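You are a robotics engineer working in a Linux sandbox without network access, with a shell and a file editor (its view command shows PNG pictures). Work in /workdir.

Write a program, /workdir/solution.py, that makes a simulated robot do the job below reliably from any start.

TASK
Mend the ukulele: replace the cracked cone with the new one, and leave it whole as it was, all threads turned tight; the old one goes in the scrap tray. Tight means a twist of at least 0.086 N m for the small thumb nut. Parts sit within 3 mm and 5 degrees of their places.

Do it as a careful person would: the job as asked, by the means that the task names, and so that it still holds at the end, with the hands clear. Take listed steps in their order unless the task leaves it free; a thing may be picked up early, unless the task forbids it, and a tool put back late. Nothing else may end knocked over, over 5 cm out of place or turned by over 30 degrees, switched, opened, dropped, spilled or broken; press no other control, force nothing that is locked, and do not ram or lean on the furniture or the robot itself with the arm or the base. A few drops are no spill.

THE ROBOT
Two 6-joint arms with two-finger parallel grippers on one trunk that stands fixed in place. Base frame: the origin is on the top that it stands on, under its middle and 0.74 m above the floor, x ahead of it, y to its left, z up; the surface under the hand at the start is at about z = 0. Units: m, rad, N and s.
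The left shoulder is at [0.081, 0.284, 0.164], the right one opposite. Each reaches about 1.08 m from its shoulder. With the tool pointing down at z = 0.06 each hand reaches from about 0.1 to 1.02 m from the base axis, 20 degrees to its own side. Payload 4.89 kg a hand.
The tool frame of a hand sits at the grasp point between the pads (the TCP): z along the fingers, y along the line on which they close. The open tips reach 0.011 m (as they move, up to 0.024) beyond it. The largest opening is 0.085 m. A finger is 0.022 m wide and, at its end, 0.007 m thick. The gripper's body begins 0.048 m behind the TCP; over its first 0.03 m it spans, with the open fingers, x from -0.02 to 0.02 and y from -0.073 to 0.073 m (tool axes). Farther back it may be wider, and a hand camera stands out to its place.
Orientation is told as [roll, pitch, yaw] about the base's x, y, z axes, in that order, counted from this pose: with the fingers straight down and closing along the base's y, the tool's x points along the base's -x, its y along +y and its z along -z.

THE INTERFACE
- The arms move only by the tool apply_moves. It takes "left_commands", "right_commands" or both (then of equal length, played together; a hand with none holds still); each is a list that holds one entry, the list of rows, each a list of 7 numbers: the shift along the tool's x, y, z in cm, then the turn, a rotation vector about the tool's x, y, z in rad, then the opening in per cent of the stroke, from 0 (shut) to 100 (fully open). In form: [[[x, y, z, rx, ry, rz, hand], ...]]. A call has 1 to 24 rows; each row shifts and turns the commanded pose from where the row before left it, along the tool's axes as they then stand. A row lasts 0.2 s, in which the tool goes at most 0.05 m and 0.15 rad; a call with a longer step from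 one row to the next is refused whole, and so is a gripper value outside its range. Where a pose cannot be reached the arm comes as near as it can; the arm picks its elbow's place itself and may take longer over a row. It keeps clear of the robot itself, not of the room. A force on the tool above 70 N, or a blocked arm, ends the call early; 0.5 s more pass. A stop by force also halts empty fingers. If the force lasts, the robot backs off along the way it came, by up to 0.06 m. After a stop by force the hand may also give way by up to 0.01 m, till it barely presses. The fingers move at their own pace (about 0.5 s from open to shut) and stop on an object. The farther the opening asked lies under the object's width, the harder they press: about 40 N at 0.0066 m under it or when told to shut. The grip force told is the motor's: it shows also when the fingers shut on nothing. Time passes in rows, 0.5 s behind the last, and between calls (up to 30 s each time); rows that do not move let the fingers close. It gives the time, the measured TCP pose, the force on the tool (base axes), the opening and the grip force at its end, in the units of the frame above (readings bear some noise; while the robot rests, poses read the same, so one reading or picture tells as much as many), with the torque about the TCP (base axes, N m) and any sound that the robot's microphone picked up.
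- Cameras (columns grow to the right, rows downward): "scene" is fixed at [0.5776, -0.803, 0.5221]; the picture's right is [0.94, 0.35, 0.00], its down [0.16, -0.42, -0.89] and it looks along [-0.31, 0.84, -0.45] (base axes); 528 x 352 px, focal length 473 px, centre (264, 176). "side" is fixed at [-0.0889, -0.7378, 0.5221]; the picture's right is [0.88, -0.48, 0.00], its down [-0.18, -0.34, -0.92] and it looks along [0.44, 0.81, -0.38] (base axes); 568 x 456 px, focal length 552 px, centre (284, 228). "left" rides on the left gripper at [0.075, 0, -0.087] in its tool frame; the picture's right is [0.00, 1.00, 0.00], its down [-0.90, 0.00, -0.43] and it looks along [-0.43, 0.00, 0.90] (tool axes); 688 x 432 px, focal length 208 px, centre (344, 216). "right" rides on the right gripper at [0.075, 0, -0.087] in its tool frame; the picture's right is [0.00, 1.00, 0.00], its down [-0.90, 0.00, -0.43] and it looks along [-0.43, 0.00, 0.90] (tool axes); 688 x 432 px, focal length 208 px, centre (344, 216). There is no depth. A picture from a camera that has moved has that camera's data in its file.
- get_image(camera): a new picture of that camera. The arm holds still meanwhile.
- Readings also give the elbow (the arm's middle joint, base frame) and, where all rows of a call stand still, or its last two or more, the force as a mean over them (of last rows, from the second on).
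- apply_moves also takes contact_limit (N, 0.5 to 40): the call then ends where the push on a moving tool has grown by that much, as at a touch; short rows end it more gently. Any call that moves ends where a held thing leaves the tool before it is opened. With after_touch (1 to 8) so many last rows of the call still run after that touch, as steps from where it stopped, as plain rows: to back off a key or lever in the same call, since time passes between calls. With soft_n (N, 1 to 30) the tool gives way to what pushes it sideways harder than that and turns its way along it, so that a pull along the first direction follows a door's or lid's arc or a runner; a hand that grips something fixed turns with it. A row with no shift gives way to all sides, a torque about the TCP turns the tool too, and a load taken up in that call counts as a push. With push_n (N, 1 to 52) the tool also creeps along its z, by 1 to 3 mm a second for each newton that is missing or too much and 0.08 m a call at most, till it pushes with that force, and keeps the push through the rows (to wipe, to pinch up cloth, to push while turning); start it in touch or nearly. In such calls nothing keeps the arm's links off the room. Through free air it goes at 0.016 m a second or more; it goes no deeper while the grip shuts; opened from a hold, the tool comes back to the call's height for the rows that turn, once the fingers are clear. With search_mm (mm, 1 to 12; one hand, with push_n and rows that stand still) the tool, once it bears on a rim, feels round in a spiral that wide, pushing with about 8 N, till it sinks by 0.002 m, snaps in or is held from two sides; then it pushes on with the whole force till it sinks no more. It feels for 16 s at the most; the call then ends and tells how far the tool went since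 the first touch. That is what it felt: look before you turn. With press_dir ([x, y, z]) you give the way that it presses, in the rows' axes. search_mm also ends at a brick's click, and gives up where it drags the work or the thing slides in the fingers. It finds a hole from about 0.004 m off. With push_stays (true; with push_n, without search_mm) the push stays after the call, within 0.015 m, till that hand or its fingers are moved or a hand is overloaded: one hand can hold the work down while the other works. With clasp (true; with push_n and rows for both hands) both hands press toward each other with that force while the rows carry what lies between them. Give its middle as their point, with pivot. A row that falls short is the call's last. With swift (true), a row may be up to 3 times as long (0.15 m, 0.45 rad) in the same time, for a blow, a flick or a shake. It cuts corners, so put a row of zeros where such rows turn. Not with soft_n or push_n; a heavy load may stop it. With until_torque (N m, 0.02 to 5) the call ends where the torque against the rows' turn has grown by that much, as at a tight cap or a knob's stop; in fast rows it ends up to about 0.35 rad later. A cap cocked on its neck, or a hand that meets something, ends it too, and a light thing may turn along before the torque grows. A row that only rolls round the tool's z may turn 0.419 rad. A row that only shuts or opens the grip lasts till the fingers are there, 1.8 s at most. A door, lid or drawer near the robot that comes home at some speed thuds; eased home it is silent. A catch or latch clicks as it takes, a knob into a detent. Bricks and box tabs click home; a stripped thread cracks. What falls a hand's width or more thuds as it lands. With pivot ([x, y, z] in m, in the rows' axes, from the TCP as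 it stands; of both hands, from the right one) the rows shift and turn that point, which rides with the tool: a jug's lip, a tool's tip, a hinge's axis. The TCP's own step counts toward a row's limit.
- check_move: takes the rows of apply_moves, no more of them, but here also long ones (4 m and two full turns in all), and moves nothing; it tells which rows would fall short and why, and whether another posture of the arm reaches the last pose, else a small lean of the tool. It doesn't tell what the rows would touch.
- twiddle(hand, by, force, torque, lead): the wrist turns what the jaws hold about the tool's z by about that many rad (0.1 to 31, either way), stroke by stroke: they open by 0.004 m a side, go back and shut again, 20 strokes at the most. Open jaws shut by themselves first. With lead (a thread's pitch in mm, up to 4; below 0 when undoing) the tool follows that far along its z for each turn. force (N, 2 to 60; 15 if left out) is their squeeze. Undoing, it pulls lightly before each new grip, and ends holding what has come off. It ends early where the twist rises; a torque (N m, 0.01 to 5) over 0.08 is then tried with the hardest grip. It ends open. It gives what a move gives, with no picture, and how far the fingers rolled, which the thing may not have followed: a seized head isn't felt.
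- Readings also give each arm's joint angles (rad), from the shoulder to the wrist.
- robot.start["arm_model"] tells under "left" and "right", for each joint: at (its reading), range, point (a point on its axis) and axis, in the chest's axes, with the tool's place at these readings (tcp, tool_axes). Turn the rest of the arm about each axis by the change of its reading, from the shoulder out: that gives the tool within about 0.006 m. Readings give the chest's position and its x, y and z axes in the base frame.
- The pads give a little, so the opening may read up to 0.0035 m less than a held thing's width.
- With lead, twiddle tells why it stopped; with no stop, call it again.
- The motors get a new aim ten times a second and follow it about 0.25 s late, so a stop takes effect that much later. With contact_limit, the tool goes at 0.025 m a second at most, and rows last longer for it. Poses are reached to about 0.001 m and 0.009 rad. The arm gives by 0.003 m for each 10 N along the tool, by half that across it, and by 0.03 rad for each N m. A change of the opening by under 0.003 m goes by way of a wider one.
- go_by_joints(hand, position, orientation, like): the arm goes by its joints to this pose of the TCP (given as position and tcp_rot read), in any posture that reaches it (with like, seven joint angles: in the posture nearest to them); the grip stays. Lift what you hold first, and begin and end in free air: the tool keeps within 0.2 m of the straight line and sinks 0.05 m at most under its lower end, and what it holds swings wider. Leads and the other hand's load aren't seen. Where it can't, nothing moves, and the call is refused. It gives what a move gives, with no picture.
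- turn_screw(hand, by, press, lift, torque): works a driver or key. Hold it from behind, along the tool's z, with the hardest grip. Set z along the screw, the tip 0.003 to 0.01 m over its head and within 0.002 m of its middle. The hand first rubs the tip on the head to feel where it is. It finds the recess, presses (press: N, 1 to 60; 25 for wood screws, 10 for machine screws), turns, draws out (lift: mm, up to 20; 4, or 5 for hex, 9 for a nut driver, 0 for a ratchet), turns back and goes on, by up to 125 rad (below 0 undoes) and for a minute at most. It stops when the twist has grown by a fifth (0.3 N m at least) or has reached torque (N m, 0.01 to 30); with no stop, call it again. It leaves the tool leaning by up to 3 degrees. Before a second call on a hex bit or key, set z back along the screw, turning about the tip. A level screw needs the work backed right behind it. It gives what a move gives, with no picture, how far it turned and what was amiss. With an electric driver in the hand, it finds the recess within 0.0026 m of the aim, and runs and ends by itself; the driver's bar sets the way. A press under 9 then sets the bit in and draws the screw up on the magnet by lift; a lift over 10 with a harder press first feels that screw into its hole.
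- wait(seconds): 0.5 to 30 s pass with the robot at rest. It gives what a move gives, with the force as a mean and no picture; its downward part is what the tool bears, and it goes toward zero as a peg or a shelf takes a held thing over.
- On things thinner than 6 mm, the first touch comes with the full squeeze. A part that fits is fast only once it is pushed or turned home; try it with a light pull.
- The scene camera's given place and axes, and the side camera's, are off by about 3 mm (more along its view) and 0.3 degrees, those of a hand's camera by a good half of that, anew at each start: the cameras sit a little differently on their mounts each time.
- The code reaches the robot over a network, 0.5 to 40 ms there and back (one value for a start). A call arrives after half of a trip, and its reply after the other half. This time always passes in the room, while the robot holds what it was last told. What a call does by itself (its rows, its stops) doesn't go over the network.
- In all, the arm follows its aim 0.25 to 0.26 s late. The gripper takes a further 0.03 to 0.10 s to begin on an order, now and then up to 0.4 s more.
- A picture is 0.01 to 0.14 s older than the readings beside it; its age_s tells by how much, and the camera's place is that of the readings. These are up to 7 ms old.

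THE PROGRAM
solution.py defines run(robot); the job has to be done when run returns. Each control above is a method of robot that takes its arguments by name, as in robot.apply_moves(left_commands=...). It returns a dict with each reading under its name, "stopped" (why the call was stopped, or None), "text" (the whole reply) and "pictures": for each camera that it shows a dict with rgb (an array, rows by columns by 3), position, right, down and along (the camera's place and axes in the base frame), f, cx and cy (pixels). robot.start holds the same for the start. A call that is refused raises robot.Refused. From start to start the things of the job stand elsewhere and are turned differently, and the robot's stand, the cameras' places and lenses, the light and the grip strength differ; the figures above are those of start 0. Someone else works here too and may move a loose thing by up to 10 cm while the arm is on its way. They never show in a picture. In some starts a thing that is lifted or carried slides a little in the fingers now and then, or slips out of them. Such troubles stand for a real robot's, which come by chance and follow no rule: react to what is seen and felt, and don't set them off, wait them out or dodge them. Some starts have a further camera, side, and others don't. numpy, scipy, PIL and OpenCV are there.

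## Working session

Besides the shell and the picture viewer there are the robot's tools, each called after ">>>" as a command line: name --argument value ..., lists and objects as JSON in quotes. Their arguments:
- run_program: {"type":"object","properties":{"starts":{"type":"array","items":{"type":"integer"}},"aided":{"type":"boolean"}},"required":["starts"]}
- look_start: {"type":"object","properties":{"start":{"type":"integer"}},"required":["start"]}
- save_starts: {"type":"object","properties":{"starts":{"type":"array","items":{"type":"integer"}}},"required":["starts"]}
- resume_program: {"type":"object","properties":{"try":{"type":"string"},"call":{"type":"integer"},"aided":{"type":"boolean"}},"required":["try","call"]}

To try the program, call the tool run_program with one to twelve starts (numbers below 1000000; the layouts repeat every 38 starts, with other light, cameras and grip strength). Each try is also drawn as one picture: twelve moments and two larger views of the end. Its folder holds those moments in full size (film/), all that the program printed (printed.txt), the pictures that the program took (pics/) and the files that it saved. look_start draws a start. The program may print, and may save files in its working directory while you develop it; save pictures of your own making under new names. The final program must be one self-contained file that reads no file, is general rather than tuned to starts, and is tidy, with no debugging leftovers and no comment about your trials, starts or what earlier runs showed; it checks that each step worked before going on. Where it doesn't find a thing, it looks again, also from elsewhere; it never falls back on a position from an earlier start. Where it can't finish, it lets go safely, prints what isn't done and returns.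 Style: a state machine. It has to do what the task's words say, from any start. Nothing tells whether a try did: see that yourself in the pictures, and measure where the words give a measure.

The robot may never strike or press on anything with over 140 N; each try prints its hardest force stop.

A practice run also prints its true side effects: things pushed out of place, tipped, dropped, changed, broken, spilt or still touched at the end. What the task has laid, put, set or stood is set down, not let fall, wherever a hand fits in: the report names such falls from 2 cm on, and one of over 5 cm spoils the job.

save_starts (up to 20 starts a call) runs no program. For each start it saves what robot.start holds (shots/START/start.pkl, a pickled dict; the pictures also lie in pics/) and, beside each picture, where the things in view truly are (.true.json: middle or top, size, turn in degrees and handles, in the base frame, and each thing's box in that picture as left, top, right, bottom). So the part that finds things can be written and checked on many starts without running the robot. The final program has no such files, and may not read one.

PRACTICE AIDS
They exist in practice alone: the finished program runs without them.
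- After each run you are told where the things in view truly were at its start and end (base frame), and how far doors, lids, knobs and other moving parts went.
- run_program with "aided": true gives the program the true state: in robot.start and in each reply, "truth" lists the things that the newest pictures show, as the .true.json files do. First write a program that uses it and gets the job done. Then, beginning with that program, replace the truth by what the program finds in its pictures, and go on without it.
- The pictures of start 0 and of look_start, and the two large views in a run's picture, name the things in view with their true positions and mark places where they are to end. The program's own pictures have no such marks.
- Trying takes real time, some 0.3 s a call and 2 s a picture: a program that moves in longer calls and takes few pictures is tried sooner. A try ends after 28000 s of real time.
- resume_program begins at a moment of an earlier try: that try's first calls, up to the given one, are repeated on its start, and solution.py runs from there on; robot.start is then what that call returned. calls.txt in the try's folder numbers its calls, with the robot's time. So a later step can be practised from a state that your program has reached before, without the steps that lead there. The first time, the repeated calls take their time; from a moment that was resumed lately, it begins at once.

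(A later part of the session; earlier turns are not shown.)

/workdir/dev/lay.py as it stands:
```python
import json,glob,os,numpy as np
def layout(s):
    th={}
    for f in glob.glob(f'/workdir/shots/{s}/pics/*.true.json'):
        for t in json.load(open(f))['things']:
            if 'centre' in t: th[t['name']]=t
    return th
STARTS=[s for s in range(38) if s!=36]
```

```bash
cd /workdir; cat dev/src/e_job.py
```

```text
# ---------------------------------------------------------------- the parts

THREAD_PITCH_MM = 0.7
TIGHTENING_TORQUE = 0.13
HIGH = 0.40                 # a height of the hand that clears everything on the table
CLEAR = 0.14                # one that clears the ukulele and the parts
LEVEL = np.array([MM, MM, 0, 0.01, 0, 0])       # how a thing that stands level can be off
AHEAD = np.array([0.35, 0.0])                   # the middle of the work space


class Part:
    """A piece of the ukulele and what is known of it. Lengths are given in mm."""

    def __init__(self, name, shape, seat, grasp, width, period=None, shelf=None,
                 headroom=16, carry=25, search=3, sink=0):
        self.name, self.shape = name, shape
        self.seat = frame_mm(*seat)                     # its place in the ukulele's frame
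        self.shelf = shelf and frame_mm(*shelf)         # where it waits on the ukulele's top
        self.grasp = frame_mm(*grasp)                   # the hand's pose in its own frame
        self.width = width * MM                         # between the pads
        self.period = period                            # the turn after which it looks the same
        self.headroom = headroom * MM                   # lift that frees it from its seat
        self.carry = carry * MM                         # height over the top at which it travels
        self.search = search                            # how far to feel round for its seat
        self.sink = sink * MM                           # the way that its thread draws it down
        self.pose = None                                # where it was seen last
        self.held = None                                # its pose in the hand's frame
        self.mounted = shape is not NEW_CONE            # whether it sits in its place
        self.done = False                               # whether the present stage is through with it

    def freedom(self, spread_mm):
        return LEVEL * spread_mm * [1, 1, 1, self.period is not None, 1, 1]


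def ukulele_parts():
    def nut(name, seat, shelf, grasp_height, carry):
        return Part(name, NUT, seat, (0, 0, grasp_height), 18, shelf=shelf,
                    headroom=9, carry=carry, search=2.5, sink=4)

    nuts = [nut("tail nut", (0, 84, 5), (0, -114), 34.8, 34),
            nut("far nut", (66, -52, 2), (48, -108), 28.3, 18),
            nut("near nut", (-66, -52, 2), (-48, -108), 28.3, 18)]
    tailpiece = Part("tailpiece", TAILPIECE, (0, 84, 2), (0, -15, 23.3, -PI / 2), 34, 2 * PI, (58, -150),
                     headroom=14, carry=34)
    plate = Part("cover plate", PLATE, (0, 0, 0), (0, 0, 42.3), 16, 2 * PI, headroom=17, carry=28)
    biscuit = Part("biscuit bridge", BISCUIT, (0, 0, -7), (0, 0, 38.3), 4, PI, (-58, -150),
                   headroom=9, carry=22)
    old_cone = Part("cracked cone", OLD_CONE, (0, 0, -28), (0, 0, 43.6), 40, headroom=31, carry=26)
    new_cone = Part("new cone", NEW_CONE, (0, 0, -28), (0, 0, 43.6), 40, headroom=31, carry=26)
    return nuts, tailpiece, plate, biscuit, old_cone, new_cone


# ---------------------------------------------------------------- the work bench

class Bench:
    """Finds the things on the table, and picks, carries and places the parts."""

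    def __init__(self, robot):
        self.left, self.right = Arm(robot, "left"), Arm(robot, "right")
        self.arm = None             # the arm at work
        self.load = None            # the part in its hand
        self.body = None            # the ukulele's pose
        self.tray = None
        self.nuts, self.tailpiece, self.plate, self.biscuit, self.old_cone, self.new_cone = ukulele_parts()

    # ---- moving about

    def use(self, arm):
        if self.arm is not arm:
            other = self.right if arm is self.left else self.left
            arm.rise_to(HIGH)
            other.rest()
            arm.wake(AHEAD if self.body is None else place_of(self.body))
            self.arm = arm
        if not arm.calibrated:
            self.calibrate()

    def gate(self):
        """The free point between the ukulele and the table on its left."""
        return place_of(self.body)[:2] + [0.0, 0.23]

    def beyond_gate(self, pose):
        return pose[1, 3] > self.body[1, 3] + 0.14

    def go_over(self, target):
        """Takes the empty hand to a pose from above."""
        arm = self.arm
        if apart(arm.pose, target) > 15 * MM or arm.misses(target)[1] > 0.2:
            arm.rise_to(CLEAR)
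            height = max(CLEAR, target[2, 3])
            if self.beyond_gate(arm.pose) != self.beyond_gate(target):
                arm.move(frame(*self.gate(), max(height, arm.pose[2, 3]), *angles_of(target)))
            if arm.pose[2, 3] > height + 0.03 or target[2, 3] < height - 5 * MM:
                arm.move(raised(target, max(height, min(arm.pose[2, 3], height + 0.03)) - target[2, 3]))
        arm.move(target)

    def vantages(self):
        """Poses from which the camera looks straight down on much of the table."""
        places = [(0.38, 0.02), (0.36, 0.30), (0.52, 0.30), (0.34, -0.16)]
        if self.arm is self.right:
            places = [(0.33, 0.18), (0.33, 0.0), (0.20, 0.15), (0.33, -0.18)]
        return [frame(x, y, 0.35, 0.0, 0.44) for x, y in places]

    def overviews(self):
        for vantage in self.vantages():
            self.arm.open_to(Arm.STROKE)
            self.arm.rise_to(vantage[2, 3])
            self.arm.move(vantage)
            yield self.arm.look()

    # ---- the ukulele

    def find_body(self):
        for view in self.overviews():
            for guess in BODY.spots(view, place_of(view.hand), 0.35, TOP_HEIGHT, np.arange(48) * PI / 24, 2):
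                pose, score = BODY.find_near([view], guess, LEVEL * 9)
                if score > 0.45:
                    self.body = pose
                    return
        raise Trouble("the ukulele was not found")

    def calibrate(self):
        if self.body is None:
            self.find_body()
        arm, views = self.arm, []
        arm.open_to(Arm.STROKE)
        for x, y, z, yaw, pitch in ((20, 0, 100, 0, 0.5), (10, 80, 67, 0, 0), (10, -110, 67, 0, 0),
                                    (0, -120, 67, -PI / 2, 0), (0, -50, 107, PI / 2, 0.35), (0, 40, 67, PI / 2, 0)):
            arm.move(frame(*place_of(self.body @ frame_mm(x, y, z)), yaw, pitch))
            views.append(arm.look())
        rough = BODY.find_near(views[:1], self.body, LEVEL * 9)[0]
        mount, pose, score = calibrate(views, BODY, rough, arm.mount)
        if score < 0.45:
            self.body = None
            raise Trouble("the hand camera could not be calibrated")
        arm.mount, arm.calibrated, self.body = mount, True, pose

    def follow_body(self, view):
        """The ukulele lies loose in its cradle, so it is measured anew before each step."""
        if self.load:
            view = view.without(apply(view.hand @ self.load.held, self.load.shape.points))
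        for spread in (4, 12):
            pose, score = BODY.find_near([view], self.body, LEVEL * spread * [1, 1, 1, 0.5, 1, 1])
            if score > 0.45:
                self.body = pose
                return
        raise Trouble("the ukulele is not where it was")

    def on_body(self, pose):
        x, y, _ = place_of(inverse(self.body) @ pose) / MM
        return cv2.pointPolygonTest(body_outline()[:, :2].astype(np.float32), (x, y), False) > 0

    # ---- finding parts

    def grasp_of(self, part, pose):
        """The hand's pose for a part at this pose, with the wrist the easy way round."""
        if part.period is None:
            pose = pose @ frame(yaw=self.easy_yaw() - angles_of(pose)[0])
        grasp = pose @ part.grasp
        if abs(wrap(angles_of(grasp)[0] - self.easy_yaw())) > PI / 2 + 0.3:
            grasp = grasp @ frame(yaw=PI)
        return grasp

    def easy_yaw(self):
        return 0.0 if self.arm is self.left else PI / 2

    def inspect(self, part, guess, spread=9):
        """Looks at a place from close above. Gives the part's pose if it stands there."""
        self.arm.open_to(part.width + 0.03)
        self.go_over(raised(self.grasp_of(part, guess), max(0.032, part.headroom + 0.02)))
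        view = self.arm.look()
        if self.on_body(guess):
            self.follow_body(view)
        pose, score = part.shape.find_near([view], guess, part.freedom(spread), counts=13)
        return pose if score > 0.55 else None

    def candidates(self, part, view):
        """The places in a picture where the part may stand, the likeliest first."""
        count = 1 if part.period is None else round(part.period / 0.26)
        yaws = angles_of(part.pose if part.pose is not None else self.body)[0] + np.arange(count) * 0.26
        others = [nut.pose for nut in self.nuts if nut is not part and nut.pose is not None]
        found = []
        for level in (TOP_HEIGHT, 0.0):
            for guess in part.shape.spots(view, place_of(view.hand), 0.45, level, yaws, 5):
                taken = part in self.nuts and any(apart(guess, other) < 12 * MM for other in others)
                if self.on_body(guess) == (level > 0) and not taken:
                    found.append(part.shape.find_near([view], guess, part.freedom(8)))
        return [pose for pose, score in sorted(found, key=lambda entry: -entry[1]) if score > 0.35][:2]

    def find(self, part):
        """Finds a part where it was last, else anywhere on the table."""
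        pose = self.inspect(part, self.body @ part.seat if part.mounted else part.pose)
        if pose is None:
            for view in self.overviews():
                guesses = self.candidates(part, view)
                pose = next((seen for seen in map(lambda g: self.inspect(part, g), guesses) if seen is not None), None)
                if pose is not None:
                    break
        if pose is None:
            raise Trouble(f"the {part.name} was not found")
        part.pose = pose
        return pose

    def find_tray(self, views):
        for view in views:
            for guess in TRAY.spots(view, place_of(view.hand), 0.45, 0.0, np.arange(12) * PI / 24, 2):
                pose, score = TRAY.find_near([view], guess, LEVEL * 8)
                if score > 0.45:
                    self.tray = pose
                    return
        raise Trouble("the scrap tray was not found")

    def free_place(self, radius):
        """A bare place on the table, on the left of the ukulele, that the left hand reaches."""
        grid = grid_round(self.gate(), 0.5, 5 * MM)
        bare = np.zeros(grid.shape[:2], np.uint8)
        for number, view in enumerate(self.overviews()):
            bare |= view.flatten("wood", grid, 0.0) * view.flatten("seen", grid, 0.0) > 0.5
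            whole = cv2.morphologyEx(bare, cv2.MORPH_CLOSE, np.ones((3, 3)))
            room = cv2.distanceTransform(whole, cv2.DIST_L2, 5) * 5 * MM - radius
            reach = np.linalg.norm(grid - self.left.foot, axis=2)
            way = np.linalg.norm(grid - self.gate(), axis=2)
            merit = np.minimum(room, 0.04) - 0.06 * way
            merit[(room < 0.012) | (reach < 0.28) | (reach > 0.7) | (grid[..., 1] < self.gate()[1])] = -1
            if number >= 2 and merit.max() > -1:
                return frame(*grid[np.unravel_index(merit.argmax(), merit.shape)], 0.0, angles_of(self.body)[0])
        raise Trouble("there is no free place on the table")

    # ---- handling parts

    def pick(self, part):
        arm = self.arm
        pose = self.find(part)
        grasp = self.grasp_of(part, pose)
        arm.open_to(part.width + 0.016)
        if arm.feel_to(raised(grasp, 0.016), 6.0, 5 * MM):
            raise Trouble(f"something is in the way of the {part.name}")
        again, score = part.shape.find_near([arm.look()], pose, part.freedom(4))
        if score < 0.45 or apart(again, pose) > 2.5 * MM:
            raise Trouble(f"the {part.name} has been moved")
        grasp = self.grasp_of(part, again)
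        arm.settle(raised(grasp, 0.016), 0.7 * MM)
        sunk = finger_reach(part.width) - finger_reach(arm.opening)
        if arm.feel_to(grasp, 5.0, 3 * MM) and arm.misses(grasp)[0] > 2 * MM + sunk:
            raise Trouble(f"the fingers did not get round the {part.name}")
        arm.settle(grasp, 0.5 * MM)
        arm.shut()
        if abs(arm.gap - part.width) > 3.5 * MM or arm.gap < part.width / 2:
            raise Trouble(f"the fingers missed the {part.name}")
        self.take(part, again)

    def take(self, part, near):
        """Notes how a part sits in the fingers, which have just shut on it where it stands."""
        pose, score = part.shape.find_near([self.arm.look()], near, part.freedom(2))
        part.pose = pose if score > 0.4 else near
        part.held = inverse(self.arm.pose) @ part.pose
        if part.period is None:
            part.held = part.held @ frame(yaw=-angles_of(part.held)[0])
        self.load = part

    def check_hold(self, view=None):
        """Makes sure that the load is still in the fingers. Tells whether it has slid in them."""
        arm, part = self.arm, self.load
        if arm.gap < part.width * 0.6:
            raise Trouble(f"the {part.name} left the fingers")
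        view = view or arm.look()
        before = arm.pose @ part.held
        pads = arm.pose @ frame(z=4 * MM - finger_reach(arm.gap))
        now, score = part.shape.find_near([view], before, [6 * MM, 0, 6 * MM, 0, 0.25, 0], pads, counts=11)
        pixels = [view.project(apply(pose, part.shape.points)) for pose in (before, now)]
        slid = (np.linalg.norm(pixels[1] - pixels[0], axis=1).mean() > 1.0
                and score > part.shape.score(view, before) + 0.1)
        if slid:
            part.held = inverse(arm.pose) @ now
        return slid

    def hand_for(self, pose):
        """The hand's pose that brings the load to this one."""
        part = self.load
        if part.period is None:
            pose = frame(*place_of(pose), self.easy_yaw())
        elif part.period == PI:
            turn = wrap(angles_of(pose @ inverse(part.held))[0] - self.easy_yaw(), PI)
            pose = frame(*place_of(pose), self.easy_yaw() + turn + angles_of(part.held)[0])
        return pose @ inverse(part.held)

    def carry(self, goal, headroom):
        """Takes the load, as low as it can go, to a little over a goal."""
        arm, part = self.arm, self.load
        yaw = angles_of(goal)[0]
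        high, low = TOP_HEIGHT + part.carry, 0.048
        start = arm.pose @ part.held
        outside = [self.beyond_gate(start), self.beyond_gate(goal)]
        first, last = (low if beyond else high for beyond in outside)
        arm.rise_to(arm.pose[2, 3] + first - start[2, 3], 0.008)
        self.check_hold()
        stops = [frame(*self.gate(), first, yaw), frame(*self.gate(), last, yaw)] if first != last else []
        for stop in stops + [frame(*place_of(goal)[:2], last, yaw)]:
            arm.move(self.hand_for(stop), 0.018)
            part.pose = frame(*place_of(stop)[:2], TOP_HEIGHT if self.on_body(stop) else 0.0, yaw)
        if last > goal[2, 3] + headroom + 2 * MM:
            self.check_hold()
            if arm.feel_to(self.hand_for(raised(goal, headroom)), 4.0, 5 * MM):
                raise Trouble(f"something is in the way of the {part.name}")

    def lower(self, goal, step=MM):
        """Lowers the load till it bears. Gives the height at which it stays over the goal."""
        target = self.hand_for(goal)
        self.arm.feel_to(raised(target, -4 * MM), step=step)
        return self.arm.pose[2, 3] - target[2, 3]

    def let_go(self):
        arm, part = self.arm, self.load
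        part.pose = arm.pose @ part.held
        arm.open_to(part.width + 0.014)
        self.load = None
        arm.move(raised(arm.pose, 0.025), 0.01)

    def set_down(self, goal):
        part = self.load
        self.carry(goal, 8 * MM)
        if self.lower(goal) > 5 * MM:
            raise Trouble(f"the place for the {part.name} is not free")
        self.let_go()
        part.pose = frame(*place_of(part.pose)[:2], goal[2, 3], angles_of(part.pose)[0])
        self.find(part)

    def seat(self):
        """Lowers the load into its place in the ukulele, and keeps hold of it."""
        arm, part = self.arm, self.load
        self.carry(self.body @ raised(part.seat, part.sink), part.headroom)
        for attempt in range(4):
            view = arm.look()
            self.check_hold(view)
            self.follow_body(view)
            goal = self.body @ raised(part.seat, part.sink)
            arm.settle(self.hand_for(raised(goal, part.headroom)))
            height = self.lower(goal)
            if height > 1.5 * MM and attempt > 0:
                arm.wriggle(part.search)
                height = arm.pose[2, 3] - self.hand_for(goal)[2, 3]
            if height < 1.5 * MM:
                return
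            arm.rise_to(self.hand_for(raised(goal, part.headroom))[2, 3], 0.005)
        raise Trouble(f"the {part.name} does not go into its place")

    def sits(self, part):
        """Looks whether a part sits in its place."""
        pose = self.inspect(part, self.body @ part.seat, 4)
        if pose is None:
            return False
        part.pose = pose
        seat = self.body @ part.seat
        turn = wrap(angles_of(pose)[0] - angles_of(seat)[0], part.period) if part.period else 0.0
        return apart(pose, seat) < 2.5 * MM and abs(turn) < 0.07


# ---------------------------------------------------------------- the job

class State(enum.Enum):
    SURVEY = "find the ukulele, the tray and the new cone"
    UNSCREW = "take off the thumb nuts"
    STRIP = "take off the tailpiece, the cover plate and the biscuit bridge"
    SCRAP = "put the cracked cone in the scrap tray"
    REBUILD = "fit the new cone, the biscuit bridge, the cover plate and the tailpiece"
    SCREW = "fit and tighten the thumb nuts"
    CHECK = "check the ukulele"
    DONE = "done"


class Job(Bench):
    """The state machine. Each state does one step, checks it and names the state that follows."""

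    TRIES = 6

    def run(self, state=State.SURVEY):
        steps = {State.SURVEY: self.survey, State.UNSCREW: self.unscrew, State.STRIP: self.strip,
                 State.SCRAP: self.scrap, State.REBUILD: self.rebuild, State.SCREW: self.screw,
                 State.CHECK: self.check}
        failures = 0
        while state is not State.DONE and failures < self.TRIES:
            try:
                state, failures = steps[state](), 0
            except (Trouble, self.left.robot.Refused) as trouble:
                print(f"While trying to {state.value}: {trouble}.")
                failures += 1
                self.recover()
        self.withdraw()
        if state is State.DONE:
            print("The ukulele is mended.")
        else:
            states = list(State)
            print("Not done: " + "; ".join(rest.value for rest in states[states.index(state):-1]) + ".")

    def recover(self):
        """Brings the hand to a safe state: empty or holding its load, and free of the work."""
        arm, part = self.arm, self.load
        if part and arm.gap < part.width * 0.6:
            self.load = None
        if arm and not self.load:
            arm.open_to(max(arm.gap + 0.01, arm.opening))
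            arm.rise_to(CLEAR, 0.015)

    def withdraw(self):
        if self.load:
            self.arm.feel_to(raised(self.arm.pose, -0.15), step=3 * MM)
            self.let_go()
        for arm in (self.left, self.right):
            arm.rise_to(HIGH)

    def survey(self):
        self.use(self.left)
        for view in self.overviews():
            for pose in self.candidates(self.new_cone, view)[:1]:
                self.new_cone.pose = pose
            if self.new_cone.pose is not None:
                break
        else:
            raise Trouble("the new cone was not found")
        self.find_tray(self.overviews())
        return State.UNSCREW

    def unscrew(self):
        nut = next((nut for nut in self.nuts if not nut.done), None)
        if nut is None:
            return State.STRIP
        if nut.mounted:
            self.undo_nut(nut)
        elif not self.load:
            self.pick(nut)
        self.set_down(self.body @ nut.shelf)
        nut.done = True
        return State.UNSCREW

    def straddle(self, nut, height):
        """Puts the open fingers round a nut that is this high on its stud."""
        arm = self.arm
        grasp = self.grasp_of(nut, self.body @ raised(nut.seat, height))
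        arm.open_to(nut.width + 0.012)
        self.go_over(raised(grasp, 0.02))
        self.follow_body(arm.look())
        grasp = self.grasp_of(nut, self.body @ raised(nut.seat, height))
        arm.settle(raised(grasp, 0.02), 0.7 * MM)
        if arm.feel_to(grasp, 5.0, 3 * MM) and arm.misses(grasp)[0] > 3 * MM:
            raise Trouble(f"the fingers did not get round the {nut.name}")
        arm.settle(grasp)

    def undo_nut(self, nut):
        arm = self.arm
        self.straddle(nut, 0.0)
        for _ in range(5):
            if "come off" in (arm.twiddle(-25, 30, 0.3)["stopped"] or ""):
                break
        else:
            raise Trouble(f"the {nut.name} does not come off")
        nut.mounted, nut.pose, nut.held = False, self.body @ nut.seat, inverse(nut.grasp)
        self.load = nut

    def strip(self):
        part = next((part for part in (self.tailpiece, self.plate, self.biscuit) if not part.done), None)
        if part is None:
            return State.SCRAP
        if not self.load:
            self.spot = self.free_place(0.092) if part.shelf is None else None
            self.pick(part)
            part.mounted = False
        self.set_down(self.spot if part.shelf is None else self.body @ part.shelf)
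        part.done = True
        return State.STRIP

    def scrap(self):
        cone = self.old_cone
        if not self.load:
            self.pick(cone)
            cone.mounted = False
        for _ in range(3):
            goal = raised(self.tray, 4 * MM)
            self.carry(goal, 0.044)
            view = self.arm.look()
            pose, score = TRAY.find_near([view.without(apply(view.hand @ cone.held, cone.shape.points))],
                                         self.tray, LEVEL * 8)
            if score > 0.4:
                self.tray = pose
                break
            self.arm.rise_to(0.2, 0.018)
            self.arm.move(self.hand_for(frame(*self.gate(), 0.16)), 0.018)
            self.find_tray([self.arm.look()])
        goal = raised(self.tray, 4 * MM)
        self.arm.settle(self.hand_for(raised(goal, 0.044)), MM)
        if self.arm.feel_to(self.hand_for(raised(goal, 8 * MM)), 3.0, 3 * MM) or self.lower(goal) > 5 * MM:
            raise Trouble("the cracked cone does not go into the tray")
        self.let_go()
        if self.inspect(cone, goal, 14) is None:
            raise Trouble("the cracked cone is not in the tray")
        for part in (*self.nuts, self.tailpiece, self.plate, self.biscuit):
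            part.done = False
        return State.REBUILD

    def rebuild(self):
        order = (self.new_cone, self.biscuit, self.plate, self.tailpiece)
        part = next((part for part in order if not part.done), None)
        if part is None:
            return State.SCREW
        if not self.load:
            near_left_foot = np.linalg.norm(place_of(part.pose)[:2] - self.left.foot) < 0.275
            self.use(self.right if near_left_foot else self.left)
            self.pick(part)
        self.seat()
        self.let_go()
        part.mounted = True
        if not self.sits(part):
            raise Trouble(f"the {part.name} does not sit in its place")
        part.done = True
        return State.REBUILD

    def screw(self):
        nut = next((nut for nut in self.nuts[::-1] if not nut.done), None)
        if nut is None:
            return State.CHECK
        arm = self.arm
        if not nut.mounted:
            if not self.load:
                self.pick(nut)
            self.seat()
            self.load, nut.mounted = None, True
            arm.twiddle(20, 15, TIGHTENING_TORQUE)
        for _ in range(4):
            self.straddle(nut, 2 * MM)
            if "rose" in (arm.twiddle(25, 15, TIGHTENING_TORQUE)["stopped"] or ""):
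                break
        else:
            raise Trouble(f"the {nut.name} does not get tight")
        arm.move(raised(arm.pose, 0.025), 0.01)
        if not self.sits(nut):
            raise Trouble(f"the {nut.name} does not sit in its place")
        nut.done = True
        return State.SCREW

    def check(self):
        for part in (self.plate, self.tailpiece):
            if not self.sits(part):
                raise Trouble(f"the {part.name} does not sit in its place")
        return State.DONE


def run(robot):
    Job(robot).run()
```

```bash
cd /workdir; cat dev/hook.py dev/res.py dev/vt.py dev/mk.sh; ls runs dev
```

```text
# ======================= practice hook (not part of the final program)
import pickle as _pk, traceback as _tb, functools as _ft
_S={'n':0,'clock':0,'depth':0,'truth':None,'calls':0,'job':None}
def _log(*a):
    with open('log.txt','a') as f: print(f"[{_S['clock']:.0f} c{_S['calls']}]"+' '*_S['depth'],*a,file=f)
def _f(x):
    if isinstance(x,np.ndarray) and x.shape==(4,4): return '<%.1f %.1f %.1f|%.1f %.1f %.1f>'%(*(x[:3,3]*1000),*np.degrees(angles_of(x)))
    if isinstance(x,Part): return x.name
    if isinstance(x,Arm): return x.side
    if isinstance(x,(View,dict)): return '.'
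    if isinstance(x,(tuple,list)): return '('+' '.join(_f(y) for y in x)+')'
    if isinstance(x,(float,np.floating)): return '%.4f'%x
    return str(x)[:40]
def _tr(name,near):
    name='small thumb nut' if name.endswith('nut') else name
    c=[t for t in (_S['truth'] or []) if t['name']==name and 'centre' in t]
    if not c or near is None: return ''
    t=min(c,key=lambda t:np.linalg.norm(np.array(t['centre'][:2])-near[:2,3]))
    return 'TRUE(%d %d f%d y%d t%d)'%(round(t['centre'][0]*1000),round(t['centre'][1]*1000),round(t['foot_top_z'][0]*1000),(t['yaw']+270)%360-180,t['tilt'])
def _wrap(cls,name,after=None):
    fn=getattr(cls,name)
    @_ft.wraps(fn)
    def w(self,*a,**k):
        if after is None: _log('>',name,*map(_f,a))
        _S['depth']+=1
        try: r=fn(self,*a,**k)
        except Trouble as e:
            if not hasattr(e,'seen'): e.seen=1;_log('!! TROUBLE',name,e)
            raise
        finally: _S['depth']-=1
        if after is not None: _log(name,*map(_f,a),'->',_f(r),after(self))
        return r
    setattr(cls,name,w)
_read=Arm.read
def _read2(self,reply):
    _S['clock']=reply['clock'];_S['truth']=reply.get('truth',_S['truth']);self.reply=reply;r=_read(self,reply);j=_S['job']
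    if j is not None:
        _S['calls']+=1
        st=reply['stopped']
        if st and 'as much as was asked' not in st: _log('STOP',st[:160])
        if j.load is not None and _S['truth']: _log('   ~',_f(self.pose@j.load.held),_tr(j.load.name,self.pose),'gap%.1f'%(self.gap*1000))
    return r
Arm.read=_read2
def _look(self):
    if self.hurried:
        b=self.pose;self._stand();pass
    rep=self.robot.get_image(camera=self.side);p=dict(rep['pictures'][self.side]);_S['truth']=rep.get('truth');_S['n']+=1;_S['calls']+=1;j=_S['job']
    p.update(hand=self.pose,mount=self.mount,gap=self.gap,truth=_S['truth'],side=self.side,body=j.body,load=j.load and (j.load.name,j.load.held))
    _pk.dump(p,open(f"p{_S['n']:03d}.pkl",'wb'));_log('pic',_S['n'],_f(self.pose))
    return View(p,self.pose,self.mount,self.gap)
Arm.look=_look
_names={id(v):k for k,v in list(globals().items()) if isinstance(v,Shape)}
_fn=Shape.find_near
def _fn2(self,views,pose,*a,**k):
    r=_fn(self,views,pose,*a,**k);n=_names.get(id(self),'?')
    _log('  see',n,_f(r[0]),'s%.2f'%r[1],_tr({'NUT':'nut','TAILPIECE':'tailpiece','PLATE':'cover plate','BISCUIT':'biscuit bridge','OLD_CONE':'cracked cone','NEW_CONE':'new cone','TRAY':'scrap tray'}.get(n,'?'),r[0]));return r
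Shape.find_near=_fn2
_st=lambda a:_f(a.pose)+' F'+str(a.reply[a.side+'_wrist_force'])+' gap%.1f'%(a.gap*1000)
for _n in ('settle','feel_to','wriggle','shut'): _wrap(Arm,_n,_st)
_wrap(Arm,'twiddle',lambda a:_st(a)+' rolled %s T%s'%(a.reply.get('fingers rolled'),a.reply[a.side+'_wrist_torque']))
for _n in ('check_hold','lower','sits','free_place','take'): _wrap(Job,_n,lambda j:(_f(j.load.held) if j.load else ''))
_wrap(Job,'calibrate',lambda j:_f(j.body))
for _n in ('use','pick','find','carry','let_go','set_down','seat','recover'): _wrap(Job,_n)
def _state(name):
    fn=getattr(Job,name)
    def w(self):
        snap={k:v for k,v in self.__dict__.items()};rb=self.left.robot
        self.left.robot=self.right.robot=None
        try: _pk.dump(_plain(self),open(f"snap{_S['calls']:04d}.pkl",'wb'))
        finally: self.left.robot=self.right.robot=rb
        _log('=====',name);return fn(self)
    setattr(Job,name,w)
def _plain(j):
    parts=[*j.nuts,j.tailpiece,j.plate,j.biscuit,j.old_cone,j.new_cone]
    return dict(parts=[{k:v for k,v in p.__dict__.items() if k in('pose','held','mounted','done')} for p in parts],arms=[{k:a.__dict__[k] for k in('mount','calibrated','resting','opening')} for a in(j.left,j.right)],arm=j.arm and j.arm.side,load=j.load and j.load.name,body=j.body,tray=j.tray)
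for _n in ('survey','unscrew','strip','scrap','rebuild','screw','check'): _state(_n)
def run(robot):
    try:
        j=Job(robot);_S['job']=j;j.run()
    except Exception:
        _log(_tb.format_exc());print(_tb.format_exc()[-600:])
"""usage: res.py run snapcall [extra.py]  -> builds solution.py that resumes from this snapshot"""
import sys,pickle,base64,subprocess,glob
run,call=sys.argv[1],int(sys.argv[2])
snap=pickle.load(open(f'/workdir/runs/{run}/snap{call:04d}.pkl','rb'))
st=pickle.load(open('/workdir/shots/3/start.pkl','rb'))
snap['fill']={'arm_model':st['arm_model'],'chest position':st['chest position'],'pictures':{k:{a:b for a,b in v.items() if a!='rgb'} for k,v in st['pictures'].items()}}
state=[l.split()[-1] for l in open(f'/workdir/runs/{run}/log.txt') if f' c{call}] =====' in l][-1]
open('/tmp/resume.py','w').write(f'''
_SNAP=_pk.loads(__import__('base64').b64decode({base64.b64encode(pickle.dumps(snap))!r}))
class _Rb:
    def __init__(s,r): s.r=r;s.start=dict(r.start);s.start.update(_SNAP['fill'])
    def __getattr__(s,k): return getattr(s.r,k)
def _restore(robot):
    j=Job(_Rb(robot));parts=[*j.nuts,j.tailpiece,j.plate,j.biscuit,j.old_cone,j.new_cone]
    for p,d in zip(parts,_SNAP['parts']): p.__dict__.update(d)
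    for a,d in zip((j.left,j.right),_SNAP['arms']): a.__dict__.update(d)
    j.arm=getattr(j,_SNAP['arm']);j.load=next((p for p in parts if p.name==_SNAP['load']),None);j.body=_SNAP['body'];j.tray=_SNAP['tray']
    _S['job']=j;_S['calls']={call};return j
def _go(j): j.run(State.{state.upper()})
def run(robot):
    try: _go(_restore(robot))
    except Exception:
        _log(_tb.format_exc());print(_tb.format_exc()[-600:])
''')
subprocess.run(['/workdir/dev/mk.sh','dev/hook.py','/tmp/resume.py',*sys.argv[3:]]);print(state)
import sys,glob,pickle; sys.path.insert(0,'/workdir/dev')
for f in sorted(glob.glob('/workdir/dev/src/[a-c]_*.py')): exec(compile(open(f).read(),f,'exec'))
from vis import P,sheet,save,Image
import lay
NOM=np.eye(4);NOM[:3,:3]=np.diag(TOOL_AXES)@np.array([[0,1,0],[-.9026,0,-.4305],[-.4305,0,.9026]]).T;NOM[:3,3]=[-.075,0,.087]
def handof(p):
    if 'hand' in p: return p['hand']
    H=np.eye(4);H[:3,:3]=p['R']@np.diag(TOOL_AXES);H[:3,3]=p['tcp'];return H
def mountof(x):
    D=np.eye(4);D[:3,:3]=Rotation.from_rotvec(x[3:6]).as_matrix();D[:3,3]=x[:3];return NOM@D
def V(p,mount=None):
    v=View(p,handof(p),p.get('mount',NOM) if mount is None else mount,p['gap']);v.rgb=p['rgb'];v.p=p;return v
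def fmt(T): return f"{(T[:3,3]*1000).round(2).tolist()} {np.degrees(angles_of(T)).round(2).tolist()}"
def draw(v,items,box=None,k=4,mask=True,size=None,shade=None):
    px=[(v.trace(T,*g.edges(v,T))) for sh,T in items for g in sh.groups]
    if box is None:
        a=np.vstack([p for p,_ in px]);c=(a.max(0)+a.min(0))/2;r=max((a.max(0)-a.min(0))/[4,3])*.5+5;box=[int(c[0]-4*r),int(c[1]-3*r),int(c[0]+4*r),int(c[1]+3*r)]
    if size: k=size/(box[2]-box[0])
    im=v.rgb.copy() if shade is None else np.dstack([(np.clip(v.shades[shade],0,1)*255).astype(np.uint8)]*3)
    if mask: im[v.shades['seen']<.5,1]//=2;im[v.shades['seen']<.5,2]|=64
    im=np.array(Image.fromarray(im).crop(box).resize((int((box[2]-box[0])*k),int((box[3]-box[1])*k)),Image.BICUBIC))
    for p,n in px:
        for q,m in zip((p+.5-box[:2])*k,n):
            cv2.line(im,tuple(int(t) for t in np.clip(q,-999,9999)),tuple(int(t) for t in np.clip(q+m*3,-999,9999)),(0,255,0));cv2.circle(im,tuple(int(t) for t in np.clip(q,-999,9999)),1,(255,0,0),-1)
    return im
#!/bin/bash
cd /workdir; cat dev/src/[a-e]_*.py "$@" > solution.py; python -c "import ast;ast.parse(open('/workdir/solution.py').read())" && python -c "exec(open('/workdir/solution.py').read())" && wc -l solution.py
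dev:
base.py
e1.py
e2.py
e3.py
e4.py
e5.py
e6.py
hook.py
lay.py
mk.sh
res.py
src
vis.py
vt.py

runs:
003_start0
004_start0
005_start22
005_start24
005_start26
005_start3
006_start0
006_start1
006_start14
007_start0
008_start13
008_start19
008_start22
008_start24
008_start25
008_start26
008_start27
008_start29
008_start3
008_start37
009_start0
009_start14
009_start22
009_start24
009_start25
009_start3
010_start24
010_start3
```

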